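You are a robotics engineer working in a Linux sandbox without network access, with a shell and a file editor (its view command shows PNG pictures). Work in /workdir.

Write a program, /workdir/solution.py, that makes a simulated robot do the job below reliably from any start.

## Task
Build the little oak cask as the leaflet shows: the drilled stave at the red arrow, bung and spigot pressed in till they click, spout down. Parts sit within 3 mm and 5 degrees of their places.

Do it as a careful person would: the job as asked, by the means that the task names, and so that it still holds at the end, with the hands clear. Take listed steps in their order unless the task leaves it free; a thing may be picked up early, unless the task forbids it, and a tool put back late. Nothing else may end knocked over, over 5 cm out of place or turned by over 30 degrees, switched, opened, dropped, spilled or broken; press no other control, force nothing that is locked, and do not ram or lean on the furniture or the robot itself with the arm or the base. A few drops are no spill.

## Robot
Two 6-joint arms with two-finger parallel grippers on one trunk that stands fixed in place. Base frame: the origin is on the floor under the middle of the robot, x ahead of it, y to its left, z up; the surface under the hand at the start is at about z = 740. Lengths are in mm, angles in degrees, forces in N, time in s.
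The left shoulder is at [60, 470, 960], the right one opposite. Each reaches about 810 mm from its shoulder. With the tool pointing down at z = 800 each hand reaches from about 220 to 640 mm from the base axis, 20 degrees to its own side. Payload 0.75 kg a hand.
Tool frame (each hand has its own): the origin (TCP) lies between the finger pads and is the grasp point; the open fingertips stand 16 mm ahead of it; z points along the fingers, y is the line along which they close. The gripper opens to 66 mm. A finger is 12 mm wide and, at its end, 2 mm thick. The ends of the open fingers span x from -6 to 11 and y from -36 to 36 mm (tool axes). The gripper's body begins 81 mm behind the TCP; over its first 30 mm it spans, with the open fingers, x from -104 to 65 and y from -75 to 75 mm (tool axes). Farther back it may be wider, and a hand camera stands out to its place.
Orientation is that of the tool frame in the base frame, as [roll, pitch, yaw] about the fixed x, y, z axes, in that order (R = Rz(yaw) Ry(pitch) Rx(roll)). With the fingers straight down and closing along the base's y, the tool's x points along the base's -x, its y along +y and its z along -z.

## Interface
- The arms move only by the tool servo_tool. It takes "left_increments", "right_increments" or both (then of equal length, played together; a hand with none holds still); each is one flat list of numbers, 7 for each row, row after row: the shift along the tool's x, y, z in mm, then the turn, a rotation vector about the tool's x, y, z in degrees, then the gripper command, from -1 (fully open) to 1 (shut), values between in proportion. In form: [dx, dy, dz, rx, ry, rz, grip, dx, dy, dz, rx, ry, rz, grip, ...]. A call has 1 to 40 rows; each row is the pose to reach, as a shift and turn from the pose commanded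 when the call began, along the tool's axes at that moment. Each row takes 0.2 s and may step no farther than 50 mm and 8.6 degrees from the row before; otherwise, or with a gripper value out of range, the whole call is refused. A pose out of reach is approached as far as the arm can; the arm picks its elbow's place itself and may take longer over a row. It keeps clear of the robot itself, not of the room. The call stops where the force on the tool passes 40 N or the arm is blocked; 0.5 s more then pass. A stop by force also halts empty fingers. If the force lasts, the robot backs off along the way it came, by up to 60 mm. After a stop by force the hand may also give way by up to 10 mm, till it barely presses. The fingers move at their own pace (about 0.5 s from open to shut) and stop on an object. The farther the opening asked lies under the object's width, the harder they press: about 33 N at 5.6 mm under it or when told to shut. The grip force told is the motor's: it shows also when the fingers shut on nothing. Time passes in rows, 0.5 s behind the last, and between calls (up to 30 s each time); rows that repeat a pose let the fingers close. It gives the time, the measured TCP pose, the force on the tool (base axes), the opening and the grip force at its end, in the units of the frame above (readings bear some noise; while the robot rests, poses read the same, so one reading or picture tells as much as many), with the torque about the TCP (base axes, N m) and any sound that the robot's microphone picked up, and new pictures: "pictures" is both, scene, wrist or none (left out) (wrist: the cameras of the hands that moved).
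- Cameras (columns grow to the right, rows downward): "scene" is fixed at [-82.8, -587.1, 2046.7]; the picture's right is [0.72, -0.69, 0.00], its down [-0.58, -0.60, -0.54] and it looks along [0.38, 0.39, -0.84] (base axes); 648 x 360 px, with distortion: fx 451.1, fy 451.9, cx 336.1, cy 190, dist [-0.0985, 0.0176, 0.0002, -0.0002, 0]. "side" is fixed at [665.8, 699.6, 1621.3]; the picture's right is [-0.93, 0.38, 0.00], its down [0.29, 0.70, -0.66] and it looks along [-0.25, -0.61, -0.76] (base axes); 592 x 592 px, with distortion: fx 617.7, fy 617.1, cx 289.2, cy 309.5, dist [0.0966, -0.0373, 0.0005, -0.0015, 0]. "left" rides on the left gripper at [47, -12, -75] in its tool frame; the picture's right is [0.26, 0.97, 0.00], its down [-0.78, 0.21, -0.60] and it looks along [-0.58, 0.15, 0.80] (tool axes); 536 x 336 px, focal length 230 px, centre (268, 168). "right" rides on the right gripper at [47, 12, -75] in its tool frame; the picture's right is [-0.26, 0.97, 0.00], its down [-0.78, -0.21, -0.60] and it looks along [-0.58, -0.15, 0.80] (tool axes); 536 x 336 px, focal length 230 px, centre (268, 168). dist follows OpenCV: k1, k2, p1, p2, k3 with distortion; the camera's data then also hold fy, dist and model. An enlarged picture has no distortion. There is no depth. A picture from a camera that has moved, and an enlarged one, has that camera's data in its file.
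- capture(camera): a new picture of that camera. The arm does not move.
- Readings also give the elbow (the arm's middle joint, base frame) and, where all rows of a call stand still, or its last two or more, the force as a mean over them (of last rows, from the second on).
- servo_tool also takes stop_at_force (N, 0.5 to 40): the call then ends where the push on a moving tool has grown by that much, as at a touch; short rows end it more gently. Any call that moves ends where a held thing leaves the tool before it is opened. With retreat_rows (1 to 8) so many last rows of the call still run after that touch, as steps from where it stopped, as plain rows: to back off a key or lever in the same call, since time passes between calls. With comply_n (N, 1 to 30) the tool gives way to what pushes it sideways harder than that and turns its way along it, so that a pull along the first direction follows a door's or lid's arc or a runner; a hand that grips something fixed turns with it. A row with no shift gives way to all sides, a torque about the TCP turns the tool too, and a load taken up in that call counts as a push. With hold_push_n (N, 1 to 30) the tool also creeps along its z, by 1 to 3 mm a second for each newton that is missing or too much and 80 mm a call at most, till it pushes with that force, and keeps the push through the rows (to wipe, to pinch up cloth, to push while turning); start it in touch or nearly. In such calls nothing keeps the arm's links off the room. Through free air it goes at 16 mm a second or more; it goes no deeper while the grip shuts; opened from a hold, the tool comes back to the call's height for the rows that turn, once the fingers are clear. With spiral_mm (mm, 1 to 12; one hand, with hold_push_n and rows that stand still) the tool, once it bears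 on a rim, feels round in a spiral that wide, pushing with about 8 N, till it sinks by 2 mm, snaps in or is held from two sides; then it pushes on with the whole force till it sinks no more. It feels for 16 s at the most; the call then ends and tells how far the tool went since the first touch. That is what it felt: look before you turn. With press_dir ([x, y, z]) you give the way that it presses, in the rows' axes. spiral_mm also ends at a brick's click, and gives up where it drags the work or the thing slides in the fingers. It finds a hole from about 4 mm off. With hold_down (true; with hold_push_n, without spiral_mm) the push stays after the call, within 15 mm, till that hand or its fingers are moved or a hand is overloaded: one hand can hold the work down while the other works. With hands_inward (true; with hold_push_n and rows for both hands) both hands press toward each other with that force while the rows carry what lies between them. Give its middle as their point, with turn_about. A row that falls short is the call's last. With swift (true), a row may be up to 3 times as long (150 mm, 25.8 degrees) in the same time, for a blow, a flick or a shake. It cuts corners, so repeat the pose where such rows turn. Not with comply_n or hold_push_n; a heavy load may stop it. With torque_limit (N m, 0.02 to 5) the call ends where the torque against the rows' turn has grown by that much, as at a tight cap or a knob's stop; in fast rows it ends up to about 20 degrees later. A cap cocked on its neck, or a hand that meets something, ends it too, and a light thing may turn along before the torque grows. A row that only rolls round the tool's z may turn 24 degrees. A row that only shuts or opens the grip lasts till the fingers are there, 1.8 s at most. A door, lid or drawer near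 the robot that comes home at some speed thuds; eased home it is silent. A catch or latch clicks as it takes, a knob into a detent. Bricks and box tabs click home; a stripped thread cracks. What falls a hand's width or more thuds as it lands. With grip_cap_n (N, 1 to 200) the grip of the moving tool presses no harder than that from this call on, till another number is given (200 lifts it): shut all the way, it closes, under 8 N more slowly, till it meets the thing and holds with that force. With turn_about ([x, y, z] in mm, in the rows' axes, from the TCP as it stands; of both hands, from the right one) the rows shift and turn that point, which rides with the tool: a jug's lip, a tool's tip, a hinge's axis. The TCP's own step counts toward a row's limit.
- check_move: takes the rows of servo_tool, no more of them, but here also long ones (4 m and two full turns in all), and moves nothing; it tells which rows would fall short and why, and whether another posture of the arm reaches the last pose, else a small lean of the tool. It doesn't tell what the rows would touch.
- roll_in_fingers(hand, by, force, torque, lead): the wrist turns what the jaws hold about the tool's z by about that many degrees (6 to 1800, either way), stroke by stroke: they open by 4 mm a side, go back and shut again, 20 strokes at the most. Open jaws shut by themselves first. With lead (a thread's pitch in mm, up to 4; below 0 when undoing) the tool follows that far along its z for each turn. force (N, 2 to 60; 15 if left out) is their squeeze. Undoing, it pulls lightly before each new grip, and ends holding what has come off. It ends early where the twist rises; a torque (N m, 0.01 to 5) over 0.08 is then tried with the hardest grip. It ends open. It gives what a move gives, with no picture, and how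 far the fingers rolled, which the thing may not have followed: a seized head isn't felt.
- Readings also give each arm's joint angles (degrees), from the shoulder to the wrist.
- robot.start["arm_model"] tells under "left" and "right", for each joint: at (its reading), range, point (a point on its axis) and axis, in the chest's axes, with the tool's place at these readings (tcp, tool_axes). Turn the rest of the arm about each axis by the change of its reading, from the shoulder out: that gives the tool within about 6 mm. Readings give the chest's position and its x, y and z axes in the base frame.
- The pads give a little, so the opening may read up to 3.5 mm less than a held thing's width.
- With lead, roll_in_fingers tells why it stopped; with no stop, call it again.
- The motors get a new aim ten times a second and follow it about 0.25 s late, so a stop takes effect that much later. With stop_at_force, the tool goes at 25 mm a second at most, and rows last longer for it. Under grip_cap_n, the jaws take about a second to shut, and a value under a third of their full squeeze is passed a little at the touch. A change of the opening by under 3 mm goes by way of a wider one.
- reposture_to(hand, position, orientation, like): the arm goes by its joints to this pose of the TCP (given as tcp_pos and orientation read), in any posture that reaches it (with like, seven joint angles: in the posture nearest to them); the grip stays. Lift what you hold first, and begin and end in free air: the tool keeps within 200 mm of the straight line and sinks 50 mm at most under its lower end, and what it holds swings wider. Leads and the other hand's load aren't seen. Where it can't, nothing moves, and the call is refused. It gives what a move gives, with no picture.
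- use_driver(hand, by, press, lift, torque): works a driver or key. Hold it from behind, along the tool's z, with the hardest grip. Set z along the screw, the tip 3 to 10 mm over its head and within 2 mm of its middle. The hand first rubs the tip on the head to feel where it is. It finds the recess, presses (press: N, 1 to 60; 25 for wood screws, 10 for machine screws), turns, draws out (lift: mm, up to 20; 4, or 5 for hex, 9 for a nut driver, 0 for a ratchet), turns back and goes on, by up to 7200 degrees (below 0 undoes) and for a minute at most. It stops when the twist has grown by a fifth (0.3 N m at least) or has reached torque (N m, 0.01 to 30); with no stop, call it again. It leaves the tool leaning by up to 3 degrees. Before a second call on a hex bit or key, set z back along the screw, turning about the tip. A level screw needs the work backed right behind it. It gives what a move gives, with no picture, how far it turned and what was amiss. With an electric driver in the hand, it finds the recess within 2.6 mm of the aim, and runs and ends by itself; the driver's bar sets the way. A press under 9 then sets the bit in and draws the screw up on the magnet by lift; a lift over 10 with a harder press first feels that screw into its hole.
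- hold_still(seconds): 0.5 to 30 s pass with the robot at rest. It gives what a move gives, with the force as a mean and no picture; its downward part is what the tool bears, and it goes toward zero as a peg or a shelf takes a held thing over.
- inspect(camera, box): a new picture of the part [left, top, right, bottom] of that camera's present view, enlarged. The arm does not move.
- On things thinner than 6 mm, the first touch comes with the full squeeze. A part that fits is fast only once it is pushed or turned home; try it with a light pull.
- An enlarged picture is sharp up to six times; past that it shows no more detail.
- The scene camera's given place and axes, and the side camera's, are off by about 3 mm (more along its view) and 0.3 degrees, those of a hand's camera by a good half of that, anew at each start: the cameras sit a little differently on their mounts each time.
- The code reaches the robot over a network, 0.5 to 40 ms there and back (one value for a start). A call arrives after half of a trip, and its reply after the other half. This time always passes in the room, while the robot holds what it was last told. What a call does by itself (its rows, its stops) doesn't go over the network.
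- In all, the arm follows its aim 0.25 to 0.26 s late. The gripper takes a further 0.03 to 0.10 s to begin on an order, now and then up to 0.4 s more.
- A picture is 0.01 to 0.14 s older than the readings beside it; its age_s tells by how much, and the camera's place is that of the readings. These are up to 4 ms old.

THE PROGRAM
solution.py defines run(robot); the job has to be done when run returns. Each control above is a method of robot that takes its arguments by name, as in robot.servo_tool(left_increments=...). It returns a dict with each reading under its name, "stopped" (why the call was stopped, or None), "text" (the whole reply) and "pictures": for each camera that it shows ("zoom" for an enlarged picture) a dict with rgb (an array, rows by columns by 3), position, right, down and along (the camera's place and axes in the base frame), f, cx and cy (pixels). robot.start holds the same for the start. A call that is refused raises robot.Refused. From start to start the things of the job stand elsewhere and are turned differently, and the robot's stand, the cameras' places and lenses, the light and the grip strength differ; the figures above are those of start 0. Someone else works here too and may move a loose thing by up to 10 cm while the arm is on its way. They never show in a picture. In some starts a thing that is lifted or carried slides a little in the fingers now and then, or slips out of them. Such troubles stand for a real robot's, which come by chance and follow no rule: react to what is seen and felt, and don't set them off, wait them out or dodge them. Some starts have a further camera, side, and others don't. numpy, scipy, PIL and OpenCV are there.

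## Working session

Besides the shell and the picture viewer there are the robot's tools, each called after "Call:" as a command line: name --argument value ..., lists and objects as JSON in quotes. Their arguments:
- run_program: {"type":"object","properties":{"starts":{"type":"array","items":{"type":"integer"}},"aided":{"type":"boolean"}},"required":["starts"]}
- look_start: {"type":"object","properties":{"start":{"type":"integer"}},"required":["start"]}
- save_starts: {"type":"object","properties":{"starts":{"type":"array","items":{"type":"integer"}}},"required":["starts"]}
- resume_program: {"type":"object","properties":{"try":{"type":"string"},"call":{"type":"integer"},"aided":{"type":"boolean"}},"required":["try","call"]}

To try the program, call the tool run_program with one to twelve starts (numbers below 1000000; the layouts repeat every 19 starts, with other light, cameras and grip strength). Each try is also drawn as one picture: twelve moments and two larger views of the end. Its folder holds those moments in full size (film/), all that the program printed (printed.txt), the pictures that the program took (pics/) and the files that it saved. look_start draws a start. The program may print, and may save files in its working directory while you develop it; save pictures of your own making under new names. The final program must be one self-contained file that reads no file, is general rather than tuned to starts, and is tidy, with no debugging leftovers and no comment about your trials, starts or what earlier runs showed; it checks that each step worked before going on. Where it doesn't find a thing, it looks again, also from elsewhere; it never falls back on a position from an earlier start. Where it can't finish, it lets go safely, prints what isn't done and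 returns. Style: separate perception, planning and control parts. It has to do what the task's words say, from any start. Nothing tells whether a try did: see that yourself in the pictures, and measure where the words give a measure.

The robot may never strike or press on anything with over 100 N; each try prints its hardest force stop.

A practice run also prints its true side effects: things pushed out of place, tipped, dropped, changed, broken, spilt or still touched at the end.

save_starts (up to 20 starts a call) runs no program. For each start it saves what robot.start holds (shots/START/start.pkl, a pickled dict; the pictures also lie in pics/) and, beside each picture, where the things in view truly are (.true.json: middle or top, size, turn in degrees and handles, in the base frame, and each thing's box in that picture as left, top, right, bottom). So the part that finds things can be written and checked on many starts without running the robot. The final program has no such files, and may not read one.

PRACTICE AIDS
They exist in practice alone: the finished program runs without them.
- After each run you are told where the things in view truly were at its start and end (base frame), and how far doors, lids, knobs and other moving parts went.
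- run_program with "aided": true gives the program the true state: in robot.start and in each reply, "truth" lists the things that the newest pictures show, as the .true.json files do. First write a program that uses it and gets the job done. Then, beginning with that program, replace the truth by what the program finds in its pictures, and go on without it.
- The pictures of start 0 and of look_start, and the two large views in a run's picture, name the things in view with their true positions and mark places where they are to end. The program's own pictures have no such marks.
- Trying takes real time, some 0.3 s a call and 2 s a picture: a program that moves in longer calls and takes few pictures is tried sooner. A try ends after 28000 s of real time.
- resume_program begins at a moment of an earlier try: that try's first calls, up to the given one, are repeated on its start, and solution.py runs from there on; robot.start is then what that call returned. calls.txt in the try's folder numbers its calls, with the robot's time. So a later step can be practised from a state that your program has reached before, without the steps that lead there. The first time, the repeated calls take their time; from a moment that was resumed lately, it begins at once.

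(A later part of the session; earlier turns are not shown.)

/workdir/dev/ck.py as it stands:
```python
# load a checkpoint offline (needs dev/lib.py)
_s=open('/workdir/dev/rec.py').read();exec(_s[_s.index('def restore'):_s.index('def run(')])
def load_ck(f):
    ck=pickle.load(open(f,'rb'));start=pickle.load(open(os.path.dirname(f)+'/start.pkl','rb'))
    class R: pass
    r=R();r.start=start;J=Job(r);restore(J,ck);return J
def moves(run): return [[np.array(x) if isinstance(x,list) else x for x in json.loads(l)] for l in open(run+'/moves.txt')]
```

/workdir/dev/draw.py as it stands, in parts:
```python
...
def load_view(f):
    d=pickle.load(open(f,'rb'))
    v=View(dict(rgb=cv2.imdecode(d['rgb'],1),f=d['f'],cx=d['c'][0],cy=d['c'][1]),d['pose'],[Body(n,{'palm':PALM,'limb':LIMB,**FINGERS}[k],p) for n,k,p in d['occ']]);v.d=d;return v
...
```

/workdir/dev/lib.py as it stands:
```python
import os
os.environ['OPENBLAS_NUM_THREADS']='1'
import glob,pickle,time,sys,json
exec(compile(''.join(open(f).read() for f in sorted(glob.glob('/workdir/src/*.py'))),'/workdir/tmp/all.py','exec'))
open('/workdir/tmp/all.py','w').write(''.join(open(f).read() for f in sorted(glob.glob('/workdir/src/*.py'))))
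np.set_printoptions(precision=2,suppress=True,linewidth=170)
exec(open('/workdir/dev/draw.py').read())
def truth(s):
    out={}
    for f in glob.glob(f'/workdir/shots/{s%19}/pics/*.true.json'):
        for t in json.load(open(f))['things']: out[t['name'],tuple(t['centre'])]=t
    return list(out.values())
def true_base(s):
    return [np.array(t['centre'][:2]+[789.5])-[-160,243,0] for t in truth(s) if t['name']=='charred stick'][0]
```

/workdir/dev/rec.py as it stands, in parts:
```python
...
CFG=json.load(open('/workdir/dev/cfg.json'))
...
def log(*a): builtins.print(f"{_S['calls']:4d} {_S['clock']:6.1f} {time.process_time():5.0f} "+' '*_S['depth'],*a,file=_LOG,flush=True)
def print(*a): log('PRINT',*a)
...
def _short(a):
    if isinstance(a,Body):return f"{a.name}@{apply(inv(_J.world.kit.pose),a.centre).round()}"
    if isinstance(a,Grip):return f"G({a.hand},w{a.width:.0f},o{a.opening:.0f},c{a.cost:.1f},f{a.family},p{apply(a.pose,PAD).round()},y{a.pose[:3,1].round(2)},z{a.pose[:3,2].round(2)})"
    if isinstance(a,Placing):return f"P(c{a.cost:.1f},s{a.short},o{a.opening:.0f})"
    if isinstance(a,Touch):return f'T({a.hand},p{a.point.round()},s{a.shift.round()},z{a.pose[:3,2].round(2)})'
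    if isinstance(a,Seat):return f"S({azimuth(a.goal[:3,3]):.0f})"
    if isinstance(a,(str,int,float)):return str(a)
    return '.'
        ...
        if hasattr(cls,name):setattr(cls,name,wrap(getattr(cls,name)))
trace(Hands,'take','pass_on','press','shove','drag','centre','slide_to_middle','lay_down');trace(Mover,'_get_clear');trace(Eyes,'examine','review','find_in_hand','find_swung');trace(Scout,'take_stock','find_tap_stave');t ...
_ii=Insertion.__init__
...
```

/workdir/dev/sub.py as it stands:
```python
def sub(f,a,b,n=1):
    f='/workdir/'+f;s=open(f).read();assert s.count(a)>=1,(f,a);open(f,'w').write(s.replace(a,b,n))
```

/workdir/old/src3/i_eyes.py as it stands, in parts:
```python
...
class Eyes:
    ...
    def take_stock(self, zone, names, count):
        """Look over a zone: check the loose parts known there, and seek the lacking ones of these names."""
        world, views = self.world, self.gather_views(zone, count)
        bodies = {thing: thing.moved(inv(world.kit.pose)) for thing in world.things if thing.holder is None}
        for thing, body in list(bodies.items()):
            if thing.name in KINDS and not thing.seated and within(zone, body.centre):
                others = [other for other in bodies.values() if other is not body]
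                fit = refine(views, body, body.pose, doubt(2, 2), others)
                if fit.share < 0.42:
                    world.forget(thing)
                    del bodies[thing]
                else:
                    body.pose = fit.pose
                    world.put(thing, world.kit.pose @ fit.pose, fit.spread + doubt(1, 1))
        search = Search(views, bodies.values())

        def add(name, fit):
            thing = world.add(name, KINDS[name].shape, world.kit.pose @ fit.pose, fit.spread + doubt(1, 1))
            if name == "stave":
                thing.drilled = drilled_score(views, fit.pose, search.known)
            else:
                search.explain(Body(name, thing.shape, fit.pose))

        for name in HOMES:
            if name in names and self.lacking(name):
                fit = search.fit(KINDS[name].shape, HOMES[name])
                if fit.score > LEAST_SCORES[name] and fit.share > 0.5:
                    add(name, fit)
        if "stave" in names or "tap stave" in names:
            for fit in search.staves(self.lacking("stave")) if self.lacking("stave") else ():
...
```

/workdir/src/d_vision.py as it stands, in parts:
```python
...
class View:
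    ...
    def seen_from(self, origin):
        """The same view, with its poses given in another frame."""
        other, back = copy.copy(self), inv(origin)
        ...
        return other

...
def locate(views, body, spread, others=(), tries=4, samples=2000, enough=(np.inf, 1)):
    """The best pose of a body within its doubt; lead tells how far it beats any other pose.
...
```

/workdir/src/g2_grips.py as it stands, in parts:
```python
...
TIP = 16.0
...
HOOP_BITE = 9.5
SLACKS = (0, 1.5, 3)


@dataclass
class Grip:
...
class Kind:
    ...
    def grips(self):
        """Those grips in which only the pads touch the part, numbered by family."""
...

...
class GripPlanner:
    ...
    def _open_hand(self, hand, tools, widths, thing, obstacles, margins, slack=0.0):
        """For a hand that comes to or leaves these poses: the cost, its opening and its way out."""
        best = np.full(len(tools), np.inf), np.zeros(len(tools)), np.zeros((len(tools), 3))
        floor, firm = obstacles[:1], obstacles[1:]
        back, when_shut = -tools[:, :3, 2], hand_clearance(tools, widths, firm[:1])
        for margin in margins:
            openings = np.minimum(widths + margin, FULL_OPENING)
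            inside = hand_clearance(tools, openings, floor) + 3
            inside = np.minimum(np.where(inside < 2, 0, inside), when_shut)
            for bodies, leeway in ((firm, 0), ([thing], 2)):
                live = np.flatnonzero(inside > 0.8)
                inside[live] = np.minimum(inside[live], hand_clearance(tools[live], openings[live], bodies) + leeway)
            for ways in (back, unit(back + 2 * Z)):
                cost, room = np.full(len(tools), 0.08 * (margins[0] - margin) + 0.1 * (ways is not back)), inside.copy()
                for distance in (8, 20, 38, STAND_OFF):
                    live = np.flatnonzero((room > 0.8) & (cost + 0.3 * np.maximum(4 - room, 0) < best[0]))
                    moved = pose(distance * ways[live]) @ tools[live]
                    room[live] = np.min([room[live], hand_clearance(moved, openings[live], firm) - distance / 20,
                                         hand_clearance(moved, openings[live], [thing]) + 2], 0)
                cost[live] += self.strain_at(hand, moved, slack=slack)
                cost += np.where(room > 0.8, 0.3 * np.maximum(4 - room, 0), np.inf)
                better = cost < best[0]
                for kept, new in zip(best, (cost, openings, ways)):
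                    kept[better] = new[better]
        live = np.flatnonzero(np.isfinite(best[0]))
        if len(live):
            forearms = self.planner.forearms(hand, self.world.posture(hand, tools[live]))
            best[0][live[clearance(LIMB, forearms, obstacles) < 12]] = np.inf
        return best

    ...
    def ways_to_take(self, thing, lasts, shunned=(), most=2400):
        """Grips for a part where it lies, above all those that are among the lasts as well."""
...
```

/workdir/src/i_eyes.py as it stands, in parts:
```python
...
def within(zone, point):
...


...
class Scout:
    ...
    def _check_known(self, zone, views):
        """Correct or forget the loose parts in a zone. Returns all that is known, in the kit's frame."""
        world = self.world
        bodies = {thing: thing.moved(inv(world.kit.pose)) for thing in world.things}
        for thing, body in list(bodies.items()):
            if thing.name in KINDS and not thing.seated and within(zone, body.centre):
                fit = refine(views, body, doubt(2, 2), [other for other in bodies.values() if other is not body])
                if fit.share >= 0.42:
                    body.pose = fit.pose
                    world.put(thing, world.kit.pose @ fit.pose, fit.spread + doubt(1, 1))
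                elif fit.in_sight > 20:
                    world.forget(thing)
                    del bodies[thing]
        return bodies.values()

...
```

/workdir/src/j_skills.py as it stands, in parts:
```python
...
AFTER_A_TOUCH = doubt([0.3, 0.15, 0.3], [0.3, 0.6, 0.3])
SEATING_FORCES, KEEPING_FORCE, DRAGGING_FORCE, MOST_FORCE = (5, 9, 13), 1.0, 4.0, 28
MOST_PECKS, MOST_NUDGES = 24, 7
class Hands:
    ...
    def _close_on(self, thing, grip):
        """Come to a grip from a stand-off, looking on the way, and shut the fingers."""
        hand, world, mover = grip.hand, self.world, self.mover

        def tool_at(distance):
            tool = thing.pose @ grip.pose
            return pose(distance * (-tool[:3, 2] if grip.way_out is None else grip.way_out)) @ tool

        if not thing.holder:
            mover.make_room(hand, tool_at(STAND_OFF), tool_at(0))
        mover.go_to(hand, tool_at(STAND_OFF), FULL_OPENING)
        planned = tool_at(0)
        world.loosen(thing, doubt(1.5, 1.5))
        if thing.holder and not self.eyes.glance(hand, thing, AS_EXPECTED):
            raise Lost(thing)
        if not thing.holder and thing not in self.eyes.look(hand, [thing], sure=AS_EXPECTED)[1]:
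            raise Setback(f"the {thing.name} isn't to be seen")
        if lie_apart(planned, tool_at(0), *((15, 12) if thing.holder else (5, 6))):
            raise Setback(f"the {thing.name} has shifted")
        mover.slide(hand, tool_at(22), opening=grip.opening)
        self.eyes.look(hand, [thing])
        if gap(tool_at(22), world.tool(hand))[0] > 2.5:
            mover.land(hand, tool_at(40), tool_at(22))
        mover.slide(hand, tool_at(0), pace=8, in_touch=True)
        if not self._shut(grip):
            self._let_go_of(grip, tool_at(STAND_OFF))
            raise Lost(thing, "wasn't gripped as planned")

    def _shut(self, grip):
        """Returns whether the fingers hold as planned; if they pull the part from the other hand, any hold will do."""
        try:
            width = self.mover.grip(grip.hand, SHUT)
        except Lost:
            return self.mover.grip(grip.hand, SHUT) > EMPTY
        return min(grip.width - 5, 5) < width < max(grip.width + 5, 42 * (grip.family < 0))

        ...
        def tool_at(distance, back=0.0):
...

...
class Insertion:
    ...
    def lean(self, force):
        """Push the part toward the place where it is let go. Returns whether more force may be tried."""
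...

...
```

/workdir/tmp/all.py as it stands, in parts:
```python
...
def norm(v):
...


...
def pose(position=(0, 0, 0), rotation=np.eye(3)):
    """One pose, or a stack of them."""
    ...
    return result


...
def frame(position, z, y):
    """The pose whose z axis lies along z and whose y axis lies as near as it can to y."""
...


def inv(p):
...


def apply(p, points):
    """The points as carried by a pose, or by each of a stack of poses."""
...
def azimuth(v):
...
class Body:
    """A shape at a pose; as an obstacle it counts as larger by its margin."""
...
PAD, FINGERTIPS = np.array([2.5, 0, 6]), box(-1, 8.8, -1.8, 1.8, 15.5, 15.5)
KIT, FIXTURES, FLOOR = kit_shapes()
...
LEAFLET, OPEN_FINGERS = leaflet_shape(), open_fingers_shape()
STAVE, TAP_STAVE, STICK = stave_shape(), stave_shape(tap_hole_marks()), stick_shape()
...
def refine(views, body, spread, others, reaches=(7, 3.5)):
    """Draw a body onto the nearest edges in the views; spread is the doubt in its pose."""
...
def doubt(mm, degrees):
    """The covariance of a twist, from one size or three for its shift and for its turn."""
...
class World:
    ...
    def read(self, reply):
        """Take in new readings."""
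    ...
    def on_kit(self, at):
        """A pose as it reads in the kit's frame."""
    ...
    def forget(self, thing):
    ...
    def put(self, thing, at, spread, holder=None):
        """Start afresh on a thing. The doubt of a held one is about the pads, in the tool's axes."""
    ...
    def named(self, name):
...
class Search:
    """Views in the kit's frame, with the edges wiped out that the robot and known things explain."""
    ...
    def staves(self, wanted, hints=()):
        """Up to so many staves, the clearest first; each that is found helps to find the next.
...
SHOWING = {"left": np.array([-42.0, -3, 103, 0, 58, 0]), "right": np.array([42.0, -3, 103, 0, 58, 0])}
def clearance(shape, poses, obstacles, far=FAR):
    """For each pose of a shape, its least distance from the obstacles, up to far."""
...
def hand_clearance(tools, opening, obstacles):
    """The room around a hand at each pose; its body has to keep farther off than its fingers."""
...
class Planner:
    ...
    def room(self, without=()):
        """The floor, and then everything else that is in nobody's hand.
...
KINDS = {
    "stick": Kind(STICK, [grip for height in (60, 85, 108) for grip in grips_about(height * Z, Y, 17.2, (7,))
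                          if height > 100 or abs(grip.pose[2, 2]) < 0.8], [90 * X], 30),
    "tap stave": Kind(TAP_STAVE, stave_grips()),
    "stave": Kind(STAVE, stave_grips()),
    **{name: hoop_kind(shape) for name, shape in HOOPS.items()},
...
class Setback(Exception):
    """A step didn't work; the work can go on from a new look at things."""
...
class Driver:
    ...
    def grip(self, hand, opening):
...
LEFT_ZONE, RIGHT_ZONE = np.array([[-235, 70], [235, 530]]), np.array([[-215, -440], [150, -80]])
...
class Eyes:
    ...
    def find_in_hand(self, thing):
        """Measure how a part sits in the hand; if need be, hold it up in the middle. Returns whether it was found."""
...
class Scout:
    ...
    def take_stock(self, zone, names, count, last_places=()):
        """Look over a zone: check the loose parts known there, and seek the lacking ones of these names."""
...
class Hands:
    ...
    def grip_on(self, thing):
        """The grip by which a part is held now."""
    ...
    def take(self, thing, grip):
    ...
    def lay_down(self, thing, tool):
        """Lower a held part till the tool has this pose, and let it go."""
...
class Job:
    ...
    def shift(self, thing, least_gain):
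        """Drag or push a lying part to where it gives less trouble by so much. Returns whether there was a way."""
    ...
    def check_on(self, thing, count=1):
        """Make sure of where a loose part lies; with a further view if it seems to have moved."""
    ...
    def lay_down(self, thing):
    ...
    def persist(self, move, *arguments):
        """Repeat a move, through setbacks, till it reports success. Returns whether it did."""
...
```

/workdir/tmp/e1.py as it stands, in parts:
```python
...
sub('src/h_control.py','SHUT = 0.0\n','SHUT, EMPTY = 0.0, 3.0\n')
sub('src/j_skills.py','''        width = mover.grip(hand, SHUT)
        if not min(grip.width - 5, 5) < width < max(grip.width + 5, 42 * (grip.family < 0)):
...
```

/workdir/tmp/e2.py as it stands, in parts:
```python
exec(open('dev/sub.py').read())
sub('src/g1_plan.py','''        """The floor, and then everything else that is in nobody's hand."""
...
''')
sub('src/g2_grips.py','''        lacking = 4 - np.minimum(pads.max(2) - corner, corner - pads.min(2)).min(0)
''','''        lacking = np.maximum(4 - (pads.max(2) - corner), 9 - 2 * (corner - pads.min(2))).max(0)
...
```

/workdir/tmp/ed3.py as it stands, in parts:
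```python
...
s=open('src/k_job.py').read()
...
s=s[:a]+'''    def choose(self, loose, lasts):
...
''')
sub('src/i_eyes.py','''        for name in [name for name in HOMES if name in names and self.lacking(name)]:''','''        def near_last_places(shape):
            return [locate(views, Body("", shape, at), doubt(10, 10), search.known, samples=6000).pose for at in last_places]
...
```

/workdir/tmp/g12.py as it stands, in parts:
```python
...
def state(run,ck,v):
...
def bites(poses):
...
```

```bash
cd /workdir && cat > tmp/e3.py <<'EOF'
exec(open('dev/sub.py').read())
sub('src/g2_grips.py','''            inside = hand_clearance(tools, openings, floor) + 3
            inside = np.minimum(np.where(inside < 2, 0, inside), when_shut)
''','''            inside = np.where(hand_clearance(tools, openings, floor) < -MOST_RIDING_UP, 0, when_shut)
''')
sub('src/g2_grips.py','''SLACKS = (0, 1.5, 3)
''','''SLACKS = (0, 1.5, 3)
# An open finger that meets the floor holds the soft arm up; the hand sinks to its place as it shuts.
MOST_RIDING_UP = 5.0
''')
sub('src/j_skills.py','''        if not self._shut(grip):
''','''        if hand_clearance(tool_at(0)[None], grip.opening, mover.planner.room([thing])[:1])[0] < 1 + 2 * (grip.family < 0):
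            self._scoop(grip, tool_at(0))
        if not self._shut(grip):
''')
sub('src/j_skills.py','''    def _shut(self, grip):
''','''    def _scoop(self, grip, tool):
        """Narrow the fingers with their tips on the floor, so that they get as far under the part as they can."""
        self.mover.lean(grip.hand, tool, apply(tool, TIP * Z), -SCOOPING_FORCE * Z)
        for opening in np.arange(grip.width + 3, grip.opening - 3, 5)[::-1]:
            self.mover.grip(grip.hand, opening)

    def _shut(self, grip):
''')
sub('src/j_skills.py','SEATING_FORCES, KEEPING_FORCE, DRAGGING_FORCE, MOST_FORCE = (5, 9, 13), 1.0, 4.0, 28','SEATING_FORCES, KEEPING_FORCE, SCOOPING_FORCE, DRAGGING_FORCE, MOST_FORCE = (5, 9, 13), 1.0, 1.5, 4.0, 28')
EOF
python tmp/e3.py; cat > tmp/t1.py <<'EOF'
__name__='x'
exec(open('tmp/g12.py').read())
def show(J,t,n=8):
    for g in sorted(J.grips.ways_to_take(t,[]) or J.grips.ways_to_take(t,[],most=20000),key=lambda g:g.cost)[:n]:
        T=(t.pose@g.pose)[None];fl=J.planner.room([t])
        print(f'c{g.cost:.1f} f{g.family} w{g.width:.0f} o{g.opening:.0f} bite{bites(g.pose[None]).round(1)} p{apply(g.pose,PAD).round()} y{g.pose[:3,1]} z{g.pose[:3,2]} self',hand_clearance(T,g.opening,[t]),'shut',hand_clearance(T,g.width,fl[:1]),'open',hand_clearance(T,g.opening,fl[:1]),'firm',hand_clearance(T,g.opening,fl[1:]))
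J,t=state('028_start69',619,311);show(J,t)
for ck in sorted(glob.glob('runs/028_start69/ck*.pkl'))[:20:4]:
    J,t=state('028_start69',int(ck[-8:-4]),311);print(ck,[apply(inv(J.world.kit.pose),s.centre).round().tolist() for s in J.world.named('stave') if not s.seated]);show(J,t,2)
EOF
timeout 300 python -u tmp/t1.py
```

```text
c1.9 f-1 w34 o47 bite[[ 5.2 11.4]] p[ 4.  2. 78.] y[ 0.18 -0.98 -0.01] z[-0.98 -0.17 -0.12] self [2.78] shut [-0.35] open [-4.93] firm [3.27]
c2.1 f-1 w36 o51 bite[[ 4.6 15.1]] p[ 4.  1. 60.] y[ 0.28 -0.95 -0.13] z[-0.96 -0.27 -0.05] self [4.29] shut [-0.03] open [-4.93] firm [7.97]
c2.1 f-1 w36 o55 bite[[12.9  4.1]] p[ 5.  4. 41.] y[-0.24  0.97 -0.06] z[-0.97 -0.24 -0.03] self [3.99] shut [3.37] open [-3.4] firm [3.85]
c2.1 f-1 w36 o55 bite[[ 4.7 17.4]] p[ 3.  3. 57.] y[ 0.33 -0.94  0.03] z[-0.93 -0.32  0.18] self [4.93] shut [1.08] open [-4.79] firm [7.87]
c2.2 f-1 w34 o47 bite[[4.3 8.5]] p[ 5.  1. 77.] y[ 0.12 -0.99 -0.03] z[-0.99 -0.12 -0.05] self [3.26] shut [-3.31] open [-4.83] firm [4.21]
c2.3 f-1 w36 o45 bite[[ 6.4 14.1]] p[ 4.  2. 69.] y[ 0.21 -0.97 -0.12] z[-0.98 -0.2  -0.09] self [1.8] shut [-0.27] open [-3.64] firm [6.76]
c2.4 f-1 w36 o49 bite[[ 9.3 15.1]] p[ 2.  5. 63.] y[ 0.16 -0.99 -0.03] z[-0.97 -0.15 -0.17] self [1.09] shut [-0.27] open [-4.15] firm [7.65]
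c2.4 f-1 w36 o50 bite[[ 8.  13.3]] p[ 4.  4. 32.] y[ 0.14 -0.98  0.11] z[-0.95 -0.17 -0.26] self [2.36] shut [-1.29] open [-4.2] firm [2.43]
runs/028_start69/ck0065.pkl [[-5.0, 383.0, -16.0], [156.0, 336.0, -35.0], [-70.0, 298.0, 47.0], [-7.0, 363.0, -32.0], [34.0, 190.0, 47.0], [150.0, 278.0, -35.0], [179.0, 184.0, -35.0], [-71.0, 244.0, 48.0], [-63.0, 190.0, 48.0]]
c3.3 f-1 w36 o55 bite[[ 3.1 17.8]] p[ 4.  2. 37.] y[ 0.38 -0.92  0.03] z[-0.92 -0.38 -0.12] self [6.08] shut [1.75] open [-3.78] firm [2.18]
runs/028_start69/ck0133.pkl [[-5.0, 383.0, -16.0], [156.0, 336.0, -35.0], [-70.0, 298.0, 47.0], [-7.0, 363.0, -32.0], [34.0, 190.0, 47.0], [150.0, 278.0, -35.0], [179.0, 184.0, -35.0], [-71.0, 244.0, 48.0]]
c3.3 f-1 w36 o55 bite[[ 3.1 17.8]] p[ 4.  2. 37.] y[ 0.38 -0.92  0.03] z[-0.92 -0.38 -0.12] self [6.08] shut [1.75] open [-3.78] firm [2.18]
runs/028_start69/ck0188.pkl [[-5.0, 383.0, -16.0], [156.0, 336.0, -35.0], [-70.0, 298.0, 47.0], [-7.0, 363.0, -32.0], [34.0, 190.0, 47.0], [150.0, 278.0, -35.0], [179.0, 184.0, -35.0], [54.0, 0.0, 69.0]]
c3.3 f-1 w36 o55 bite[[ 3.1 17.8]] p[ 4.  2. 37.] y[ 0.38 -0.92  0.03] z[-0.92 -0.38 -0.12] self [6.08] shut [1.75] open [-3.78] firm [2.18]
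runs/028_start69/ck0228.pkl [[-5.0, 383.0, -16.0], [156.0, 336.0, -35.0], [-70.0, 298.0, 47.0], [-7.0, 363.0, -32.0], [-109.0, 24.0, 238.0], [150.0, 278.0, -35.0], [179.0, 184.0, -35.0]]
c3.0 f-1 w36 o55 bite[[ 4.7 17.4]] p[ 3.  3. 57.] y[ 0.33 -0.94  0.03] z[-0.93 -0.32  0.18] self [4.93] shut [1.08] open [-4.79] firm [0.88]
c3.1 f-1 w36 o54 bite[[ 3.8 17.9]] p[ 3.  3. 18.] y[ 0.36 -0.93 -0.01] z[-0.92 -0.36  0.16] self [3.84] shut [2.25] open [-3.25] firm [1.38]
runs/028_start69/ck0297.pkl [[-5.0, 384.0, -17.0], [156.0, 336.0, -35.0], [-91.0, -100.0, 108.0], [-7.0, 364.0, -33.0], [150.0, 278.0, -34.0], [-67.0, 124.0, -13.0], [179.0, 184.0, -35.0]]
c3.1 f-1 w36 o54 bite[[ 3.8 17.9]] p[ 3.  3. 18.] y[ 0.36 -0.93 -0.01] z[-0.92 -0.36  0.16] self [3.84] shut [2.25] open [-3.25] firm [1.38]
c3.1 f-1 w36 o57 bite[[15.7  1.9]] p[ 4.  4. 35.] y[-0.35  0.93 -0.12] z[-0.93 -0.36  0.  ] self [5.77] shut [3.85] open [-2.4] firm [3.33]
```

```bash
cd /workdir && cat > tmp/e4.py <<'EOF'
exec(open('dev/sub.py').read())
sub('src/g2_grips.py','''        back, when_shut = -tools[:, :3, 2], hand_clearance(tools, widths, firm[:1])
''','''        back, over_floor = -tools[:, :3, 2], hand_clearance(tools, widths, floor)
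        when_shut = np.minimum(np.where(over_floor < -1, 0, over_floor + 3), hand_clearance(tools, widths, firm[:1]))
''')
EOF
python tmp/e4.py; timeout 300 python -u tmp/t1.py | cut -c1-200
cat > dev/x_far.py <<'EOF'
def experiment(J):
    s=int(os.getcwd().split('start')[-1]);w=J.world
    J.persist(J.scout.get_bearings);J.scout.take_stock(LEFT_ZONE,['stick','stave'],8);J.planner.unseen_height=12
    at=lambda xy:min(w.named('stave'),key=lambda t:norm(apply(inv(w.kit.pose),t.centre)[:2]-xy))
    def go(xy,last):
        if time.time()-_T0>CFG['limit']:raise _Stop
        t=at(xy);J.check_on(t,2)
        g=min(J.grips.ways_to_take(t,[],J.shunned) or J.grips.ways_to_take(t,[],J.shunned,20000),key=lambda g:g.cost,default=None);log('STATE',_short(t),azimuth(w.on_kit(t.pose)[:3,2]),g and _short(g))
        if (not g or g.cost>3.3+.4*J.tally['shifts']) and J.shift(t,-2):return False
        if not g:raise Setback('no way')
        J.shunned.append(t.pose@g.pose);J.hands.take(t,g);log('READY',_short(J.hands.grip_on(t)))
        if last:J.mover.go(g.hand,SHOWING[g.hand]);J.eyes.find_in_hand(t);log('READY',_short(J.hands.grip_on(t)));raise _Stop
        J.lay_down(t);return True
    L={12:[(151,278),(179,184)]}[s%19]
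    for xy in L:J.persist(go,xy,xy==L[-1])
EOF
sed -i "s/trace(Hands,'take',/trace(Hands,'_scoop','take',/" dev/rec.py
```

```text
c2.1 f-1 w34 o47 bite[[ 5.2 11.4]] p[ 4.  2. 78.] y[ 0.18 -0.98 -0.01] z[-0.98 -0.17 -0.12] self [2.78] shut [-0.35] open [-4.93] firm [3.27]
c2.1 f-1 w36 o55 bite[[12.9  4.1]] p[ 5.  4. 41.] y[-0.24  0.97 -0.06] z[-0.97 -0.24 -0.03] self [3.99] shut [3.37] open [-3.4] firm [3.85]
c2.1 f-1 w36 o55 bite[[ 4.7 17.4]] p[ 3.  3. 57.] y[ 0.33 -0.94  0.03] z[-0.93 -0.32  0.18] self [4.93] shut [1.08] open [-4.79] firm [7.87]
c2.3 f-1 w36 o55 bite[[12.8  3.2]] p[ 6.  4. 54.] y[-0.26  0.96  0.07] z[-0.94 -0.23 -0.25] self [5.66] shut [2.88] open [-3.79] firm [14.14]
c2.4 f-1 w36 o55 bite[[14.1  5.2]] p[ 5.  4. 36.] y[-0.24  0.97  0.04] z[-0.93 -0.22 -0.31] self [4.25] shut [1.81] open [-4.77] firm [9.89]
c2.4 f-1 w36 o57 bite[[ 5.  12.5]] p[ 5.  4. 61.] y[ 0.2  -0.97  0.15] z[-0.95 -0.23 -0.23] self [4.51] shut [2.88] open [-4.75] firm [16.8]
c2.4 f-1 w36 o54 bite[[11.6  4.1]] p[ 7.  3. 64.] y[-0.2   0.98  0.01] z[-0.94 -0.19 -0.29] self [5.03] shut [1.93] open [-4.72] firm [11.92]
c2.4 f-1 w36 o55 bite[[ 3.  14.3]] p[ 5.  3. 67.] y[ 0.3  -0.95 -0.05] z[-0.95 -0.29 -0.14] self [6.47] shut [2.03] open [-4.2] firm [7.2]
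runs/028_start69/ck0065.pkl [[-5.0, 383.0, -16.0], [156.0, 336.0, -35.0], [-70.0, 298.0, 47.0], [-7.0, 363.0, -32.0], [34.0, 190.0, 47.0], [150.0, 278.0, -35.0], [179.0, 184.0, -35.0], [-71.0, 244.0, 
c3.3 f-1 w36 o55 bite[[ 3.1 17.8]] p[ 4.  2. 37.] y[ 0.38 -0.92  0.03] z[-0.92 -0.38 -0.12] self [6.08] shut [1.75] open [-3.78] firm [2.18]
runs/028_start69/ck0133.pkl [[-5.0, 383.0, -16.0], [156.0, 336.0, -35.0], [-70.0, 298.0, 47.0], [-7.0, 363.0, -32.0], [34.0, 190.0, 47.0], [150.0, 278.0, -35.0], [179.0, 184.0, -35.0], [-71.0, 244.0, 
c3.3 f-1 w36 o55 bite[[ 3.1 17.8]] p[ 4.  2. 37.] y[ 0.38 -0.92  0.03] z[-0.92 -0.38 -0.12] self [6.08] shut [1.75] open [-3.78] firm [2.18]
runs/028_start69/ck0188.pkl [[-5.0, 383.0, -16.0], [156.0, 336.0, -35.0], [-70.0, 298.0, 47.0], [-7.0, 363.0, -32.0], [34.0, 190.0, 47.0], [150.0, 278.0, -35.0], [179.0, 184.0, -35.0], [54.0, 0.0, 69.
c3.3 f-1 w36 o55 bite[[ 3.1 17.8]] p[ 4.  2. 37.] y[ 0.38 -0.92  0.03] z[-0.92 -0.38 -0.12] self [6.08] shut [1.75] open [-3.78] firm [2.18]
runs/028_start69/ck0228.pkl [[-5.0, 383.0, -16.0], [156.0, 336.0, -35.0], [-70.0, 298.0, 47.0], [-7.0, 363.0, -32.0], [-109.0, 24.0, 238.0], [150.0, 278.0, -35.0], [179.0, 184.0, -35.0]]
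c3.0 f-1 w36 o55 bite[[ 4.7 17.4]] p[ 3.  3. 57.] y[ 0.33 -0.94  0.03] z[-0.93 -0.32  0.18] self [4.93] shut [1.08] open [-4.79] firm [0.88]
c3.1 f-1 w36 o54 bite[[ 3.8 17.9]] p[ 3.  3. 18.] y[ 0.36 -0.93 -0.01] z[-0.92 -0.36  0.16] self [3.84] shut [2.25] open [-3.25] firm [1.38]
runs/028_start69/ck0297.pkl [[-5.0, 384.0, -17.0], [156.0, 336.0, -35.0], [-91.0, -100.0, 108.0], [-7.0, 364.0, -33.0], [150.0, 278.0, -34.0], [-67.0, 124.0, -13.0], [179.0, 184.0, -35.0]]
c3.1 f-1 w36 o54 bite[[ 3.8 17.9]] p[ 3.  3. 18.] y[ 0.36 -0.93 -0.01] z[-0.92 -0.36  0.16] self [3.84] shut [2.25] open [-3.25] firm [1.38]
c3.1 f-1 w36 o57 bite[[15.7  1.9]] p[ 4.  4. 35.] y[-0.35  0.93 -0.12] z[-0.93 -0.36  0.  ] self [5.77] shut [3.85] open [-2.4] firm [3.33]
```

```bash
cd /workdir && grep -n "^def locate" -A42 src/d_vision.py; cat dev/draw.py | grep -n "def load_view" -A8; cat > tmp/lf.py <<'EOF'
exec(open('dev/lib.py').read());exec(open('dev/ck.py').read())
import re
def stocks(run):
    L=open(run+'/log.txt').read().split('\n');out=[]
    for i,l in enumerate(L):
        if ' take_stock ' in l:
            vs=[];c0=int(l.split()[0])
            for x in L[i+1:]:
                m=re.search(r' v(\d+) (\w+) ',x)
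                if m and int(x.split()[0])>c0:
                    if vs and vs[-1][1] in('scene','side') and m.group(2) not in('side',):break
                    if 'kit NO' not in x or m.group(2) in('scene','side'):vs.append((int(m.group(1)),m.group(2)))
            out.append((c0,[v for v,_ in vs]))
    return out
def getviews(run,vs):
    V=[load_view(f'{run}/v{v:03d}.pkl') for v in vs]
    K=[[p for n,p,h in v.d['things'] if n=='kit'][0] for v in V]
    B=[Body(n,KIT if n=='kit' else LEAFLET if n=='leaflet' else KINDS[n].shape,inv(K[0])@p) for n,p,h in V[0].d['things']]
    return [v.seen_from(k) for v,k in zip(V,K)],B
if __name__=='__main__':
  for run in sys.argv[1:]:
    for c0,vs in stocks(run)[:9]:
        views,B=getviews(run,vs);lf=[b for b in B if b.name=='leaflet'][0];t0=time.time()
        f=locate(views,lf,doubt([10,10,2],[.3,1,4]),[b for b in B if b is not lf],samples=3000)
        c=np.array([[0,210,0],[0,-210,0]])
        print(run[-11:],c0,len(views),f'{f.score:.0f}/{f.share:.2f}/{f.lead:.0f}/{f.in_sight:.0f}',apply(lf.pose,c).round().tolist(),apply(f.pose,c).round().tolist(),f'{time.time()-t0:.1f}s',flush=True)
EOF
timeout 500 python -u tmp/lf.py runs/028_start69 runs/028_start85 runs/028_start61 runs/028_start54 runs/024_start50
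```

```text
180:def locate(views, body, spread, others=(), tries=4, samples=2000, enough=(np.inf, 1)):
181-    """The best pose of a body within its doubt; lead tells how far it beats any other pose.
182-
183-    No other pose is sought if the nearest edges give a score and a share that are enough.
184-    """
185-    shape, outlines = body.shape, outlines_of(views, body, others)
186-    nearest = draw_in(outlines, body, body.pose, spread)
187-    if not outlines or (nearest.score > enough[0] and nearest.share > enough[1]):
188-        return replace(nearest, lead=nearest.score)
189-    slopes = np.vstack([outline.linearise(body.pose)[2] for outline in outlines])
190-    slopes = np.linalg.qr(slopes, mode="r") / np.sqrt(len(slopes))
191-    root = np.linalg.cholesky(spread)
192-    _, pixel_doubts, axes = np.linalg.svd(slopes @ root)
193-    root = root @ axes[:len(pixel_doubts)].T
194-    fits = [nearest]
195-    if pixel_doubts[0] > 0.8:
196-        random = np.random.default_rng(0)
197-        count = int(min(samples, 60 * np.prod(1 + pixel_doubts)))
198-        draws, step = np.zeros((1, len(pixel_doubts))), 1.3 * np.ones(len(pixel_doubts))
199-        for fineness in (1, 0.4, 0.15):
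200-            draws = np.vstack([draws, draws[random.integers(len(draws), size=count)]
201-                               + step * random.normal(size=(count, len(step)))])
202-            blur = min((1, 2, 4), key=lambda b: abs(b - fineness * (0.5 + pixel_doubts[0] / 4)))
203-            poses = shape.nudged(body.pose, draws @ root.T)
204-            scores = (sum(outline.ridge_score(poses, blur) for outline in outlines) * (1 + blur)
205-                      - dot(draws, draws) / 4)
206-            draws = draws[distinct(draws * pixel_doubts, scores, 1.5, 16)]
207-            step, count = np.minimum(0.6, 1.2 * blur / pixel_doubts), count // 2 + 50
208-        fits += [draw_in(outlines, body, start, spread) for start in shape.nudged(body.pose, draws[:tries] @ root.T)]
209-    best = max(fits, key=lambda fit: fit.score)
210-    lead = best.score - max([0, *[fit.score for fit in fits if norm(slopes @ shape.twist(best.pose, fit.pose)) > 2]])
211-    if norm(slopes @ shape.twist(body.pose, best.pose)) > 8:
212-        outlines = outlines_of(views, Body(body.name, shape, best.pose), others)
213-    return replace(draw_in(outlines, body, best.pose, spread, (3.5,)), lead=lead)
214-
215-
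216-def distinct(places, scores, apart, most):
217-    """The indices of the best-scored places, leaving out any that lie near a better one."""
218-    chosen, left = [], np.argsort(-scores)
219-    while len(left) and len(chosen) < most:
220-        chosen.append(left[0])
221-        left = left[norm(places[left] - places[left[0]]) > apart]
222-    return chosen
22:def load_view(f):
23-    d=pickle.load(open(f,'rb'))
24-    v=View(dict(rgb=cv2.imdecode(d['rgb'],1),f=d['f'],cx=d['c'][0],cy=d['c'][1]),d['pose'],[Body(n,{'palm':PALM,'limb':LIMB,**FINGERS}[k],p) for n,k,p in d['occ']]);v.d=d;return v
25-def plot(series,size=(330,260)):
26-    im=np.full((size[1],size[0],3),255,np.uint8);P=np.vstack([np.c_[x,y] for x,y in series]);lo,hi=P.min(0),P.max(0)
27-    for (x,y),col in zip(series,[(200,0,0),(0,0,220),(0,150,0),(0,0,0)]*5):
28-        u=((np.c_[x,y]-lo)/(hi-lo+1e-9)*[size[0]-30,-(size[1]-40)]+[15,size[1]-20]).astype(np.int32)
29-        cv2.polylines(im,[u],False,col,1,cv2.LINE_AA)
30-        for p in u:cv2.circle(im,tuple(p.tolist()),2,col,-1)
028_start69 18 6 75/0.85/75/125 [[193.0, 188.0, -45.0], [225.0, -230.0, -45.0]] [[191.0, 189.0, -44.0], [225.0, -229.0, -44.0]] 0.2s
028_start69 29 10 128/0.70/43/286 [[194.0, 188.0, -45.0], [225.0, -231.0, -44.0]] [[193.0, 191.0, -45.0], [223.0, -228.0, -43.0]] 0.5s
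028_start69 49 5 0/0.00/0/0 [[194.0, 188.0, -45.0], [225.0, -231.0, -44.0]] [[194.0, 188.0, -45.0], [225.0, -231.0, -44.0]] 0.0s
028_start69 58 4 0/0.00/0/0 [[194.0, 188.0, -45.0], [225.0, -231.0, -44.0]] [[194.0, 188.0, -45.0], [225.0, -231.0, -44.0]] 0.0s
028_start69 254 8 106/0.79/106/199 [[194.0, 188.0, -44.0], [225.0, -231.0, -45.0]] [[192.0, 192.0, -46.0], [223.0, -227.0, -44.0]] 0.3s
028_start69 551 7 85/0.71/85/185 [[194.0, 188.0, -44.0], [225.0, -231.0, -45.0]] [[193.0, 191.0, -45.0], [224.0, -228.0, -46.0]] 0.6s
028_start69 651 7 119/0.71/117/263 [[194.0, 188.0, -44.0], [225.0, -231.0, -45.0]] [[221.0, 176.0, -45.0], [233.0, -244.0, -45.0]] 0.6s
028_start69 665 8 75/0.67/71/183 [[194.0, 188.0, -44.0], [225.0, -231.0, -45.0]] [[222.0, 176.0, -45.0], [231.0, -244.0, -44.0]] 0.4s
028_start69 680 8 105/0.74/20/223 [[194.0, 188.0, -44.0], [225.0, -231.0, -45.0]] [[222.0, 175.0, -44.0], [233.0, -245.0, -43.0]] 0.4s
028_start85 18 6 62/0.82/62/110 [[243.0, 205.0, -47.0], [184.0, -211.0, -46.0]] [[242.0, 207.0, -45.0], [185.0, -209.0, -45.0]] 0.3s
028_start85 29 10 153/0.59/154/451 [[242.0, 205.0, -47.0], [183.0, -211.0, -46.0]] [[242.0, 209.0, -44.0], [183.0, -207.0, -45.0]] 0.6s
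028_start85 49 5 0/0.00/0/0 [[243.0, 205.0, -47.0], [184.0, -211.0, -46.0]] [[243.0, 205.0, -47.0], [184.0, -211.0, -46.0]] 0.0s
028_start85 58 4 0/0.00/0/0 [[243.0, 205.0, -47.0], [183.0, -211.0, -46.0]] [[243.0, 205.0, -47.0], [183.0, -211.0, -46.0]] 0.0s
028_start85 802 7 123/0.67/123/299 [[244.0, 205.0, -47.0], [183.0, -211.0, -46.0]] [[248.0, 209.0, -45.0], [185.0, -207.0, -42.0]] 0.4s
028_start85 985 7 130/0.70/131/292 [[244.0, 205.0, -47.0], [184.0, -211.0, -46.0]] [[246.0, 206.0, -43.0], [185.0, -209.0, -44.0]] 0.4s
028_start61 18 6 109/0.80/110/201 [[203.0, 298.0, -47.0], [149.0, -118.0, -46.0]] [[201.0, 301.0, -45.0], [152.0, -116.0, -44.0]] 0.3s
028_start61 29 10 203/0.70/49/449 [[204.0, 300.0, -46.0], [150.0, -117.0, -45.0]] [[203.0, 303.0, -44.0], [151.0, -114.0, -43.0]] 0.6s
028_start61 48 5 0/0.00/0/0 [[204.0, 300.0, -46.0], [150.0, -117.0, -45.0]] [[204.0, 300.0, -46.0], [150.0, -117.0, -45.0]] 0.0s
028_start61 57 4 0/0.00/0/0 [[204.0, 300.0, -46.0], [151.0, -117.0, -45.0]] [[204.0, 300.0, -46.0], [151.0, -117.0, -45.0]] 0.0s
028_start61 270 8 172/0.74/172/354 [[205.0, 299.0, -46.0], [150.0, -118.0, -45.0]] [[205.0, 302.0, -44.0], [151.0, -114.0, -43.0]] 0.4s
028_start61 538 8 172/0.71/28/373 [[205.0, 299.0, -46.0], [150.0, -118.0, -45.0]] [[205.0, 302.0, -44.0], [151.0, -115.0, -43.0]] 0.4s
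028_start61 671 7 91/0.62/3/247 [[205.0, 299.0, -46.0], [150.0, -118.0, -45.0]] [[204.0, 303.0, -43.0], [151.0, -114.0, -43.0]] 0.4s
028_start61 751 7 157/0.69/16/360 [[205.0, 299.0, -46.0], [150.0, -118.0, -45.0]] [[205.0, 302.0, -44.0], [152.0, -114.0, -44.0]] 0.5s
028_start54 18 6 126/0.72/43/269 [[164.0, 211.0, -45.0], [164.0, -209.0, -45.0]] [[163.0, 209.0, -46.0], [162.0, -211.0, -44.0]] 0.4s
028_start54 30 10 140/0.60/140/404 [[163.0, 211.0, -44.0], [164.0, -209.0, -44.0]] [[163.0, 210.0, -45.0], [163.0, -210.0, -44.0]] 0.6s
028_start54 49 5 0/0.00/0/0 [[163.0, 211.0, -44.0], [164.0, -209.0, -44.0]] [[163.0, 211.0, -44.0], [164.0, -209.0, -44.0]] 0.0s
028_start54 58 4 0/0.00/0/0 [[163.0, 211.0, -44.0], [164.0, -209.0, -44.0]] [[163.0, 211.0, -44.0], [164.0, -209.0, -44.0]] 0.0s
028_start54 857 8 0/0.00/0/0 [[164.0, 211.0, -44.0], [165.0, -209.0, -44.0]] [[164.0, 211.0, -44.0], [165.0, -209.0, -44.0]] 0.0s
028_start54 873 8 229/0.72/2/486 [[164.0, 211.0, -44.0], [165.0, -209.0, -44.0]] [[164.0, 210.0, -44.0], [163.0, -210.0, -45.0]] 0.5s
024_start50 18 6 90/0.81/90/162 [[192.0, 191.0, -44.0], [225.0, -227.0, -44.0]] [[192.0, 190.0, -47.0], [225.0, -229.0, -45.0]] 0.3s
024_start50 29 10 148/0.69/149/337 [[191.0, 191.0, -43.0], [226.0, -228.0, -44.0]] [[193.0, 191.0, -45.0], [223.0, -228.0, -43.0]] 0.5s
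024_start50 48 5 0/0.00/0/0 [[191.0, 191.0, -43.0], [225.0, -228.0, -44.0]] [[191.0, 191.0, -43.0], [225.0, -228.0, -44.0]] 0.0s
024_start50 57 4 0/0.00/0/0 [[191.0, 191.0, -43.0], [226.0, -228.0, -44.0]] [[191.0, 191.0, -43.0], [226.0, -228.0, -44.0]] 0.0s
024_start50 297 7 103/0.81/104/188 [[191.0, 191.0, -43.0], [226.0, -227.0, -44.0]] [[192.0, 191.0, -45.0], [225.0, -228.0, -42.0]] 0.3s
024_start50 377 7 41/0.81/17/74 [[191.0, 191.0, -43.0], [226.0, -227.0, -44.0]] [[189.0, 189.0, -42.0], [222.0, -230.0, -42.0]] 0.1s
024_start50 640 7 146/0.87/146/235 [[191.0, 191.0, -43.0], [226.0, -227.0, -44.0]] [[192.0, 190.0, -42.0], [225.0, -228.0, -44.0]] 0.4s
024_start50 693 7 134/0.82/122/244 [[191.0, 191.0, -43.0], [226.0, -227.0, -44.0]] [[252.0, 188.0, -45.0], [228.0, -232.0, -44.0]] 0.4s
024_start50 928 7 30/0.70/17/71 [[191.0, 191.0, -43.0], [226.0, -227.0, -44.0]] [[235.0, 204.0, -45.0], [218.0, -215.0, -44.0]] 0.2s
```

```bash
cd /workdir && cat > tmp/e5.py <<'EOF'
exec(open('dev/sub.py').read())
sub('src/i_eyes.py','''        """Correct or forget the loose parts in a zone. Returns all that is known, in the kit's frame."""
''','''        """Correct the leaflet; correct or forget the loose parts in a zone. Returns all things, in the kit's frame."""
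''')
sub('src/i_eyes.py','''            if thing.name in KINDS and not thing.seated and within(zone, body.centre):
                fit = refine(views, body, doubt(2, 2), [other for other in bodies.values() if other is not body])
                if fit.share >= 0.42:
                    body.pose = fit.pose
                    world.put(thing, world.kit.pose @ fit.pose, fit.spread + doubt(1, 1))
                elif fit.in_sight > 20:
                    world.forget(thing)
                    del bodies[thing]
''','''            others = [other for other in bodies.values() if other is not body]
            if thing.name == "leaflet":
                fit = locate(views, body, doubt([10, 10, 2], [0.3, 1, 4]), others, samples=3000)
                is_there, is_gone = fit.score > 60 and fit.share > 0.55, False
            elif thing.name in KINDS and not thing.seated and within(zone, body.centre):
                fit = refine(views, body, doubt(2, 2), others)
                is_there, is_gone = fit.share >= 0.42, fit.share < 0.42 and fit.in_sight > 20
            else:
                continue
            if is_there:
                body.pose = fit.pose
                world.put(thing, world.kit.pose @ fit.pose, fit.spread + doubt(1, 1))
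            if is_gone:
                world.forget(thing)
                del bodies[thing]
''')
EOF
python tmp/e5.py; cat > tmp/t2.py <<'EOF'
__name__='x'
exec(open('tmp/lf.py').read())
for run,cs in (('runs/028_start69',(651,665,680)),('runs/024_start50',(693,))):
  for c0,vs in stocks(run):
    if c0 in cs:
        views,B=getviews(run,vs);lf=[b for b in B if b.name=='leaflet'][0]
        lf.pose=locate(views,lf,doubt([10,10,2],[.3,1,4]),[b for b in B if b is not lf],samples=3000).pose
        S=Search(views,B);F=S.staves(1);print(run,c0,[(round(f.score),apply(f.pose,STAVE.centre).round(),clearance(STAVE,f.pose[None],[lf])) for f in F],flush=True)
EOF
timeout 300 python -u tmp/t2.py; dev/mk.sh '{"limit":600,"exp":"/workdir/dev/x_far.py"}'; cat dev/mk.sh
```

```text
runs/028_start69 651 [(271, array([206., 174., -34.]), array([2.43]))]
runs/028_start69 665 [(96, array([206., 174., -33.]), array([3.59]))]
runs/028_start69 680 [(178, array([206., 173., -35.]), array([0.54]))]
runs/024_start50 693 [(340, array([206., 175., -44.]), array([9.97]))]
{"limit":600,"exp":"/workdir/dev/x_far.py"}
#!/bin/bash
cd /workdir; echo "${1:-{\}}" > dev/cfg.json; cat src/*.py dev/rec.py > solution.py; python -c "import ast;ast.parse(open('solution.py').read())"; cat dev/cfg.json
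```

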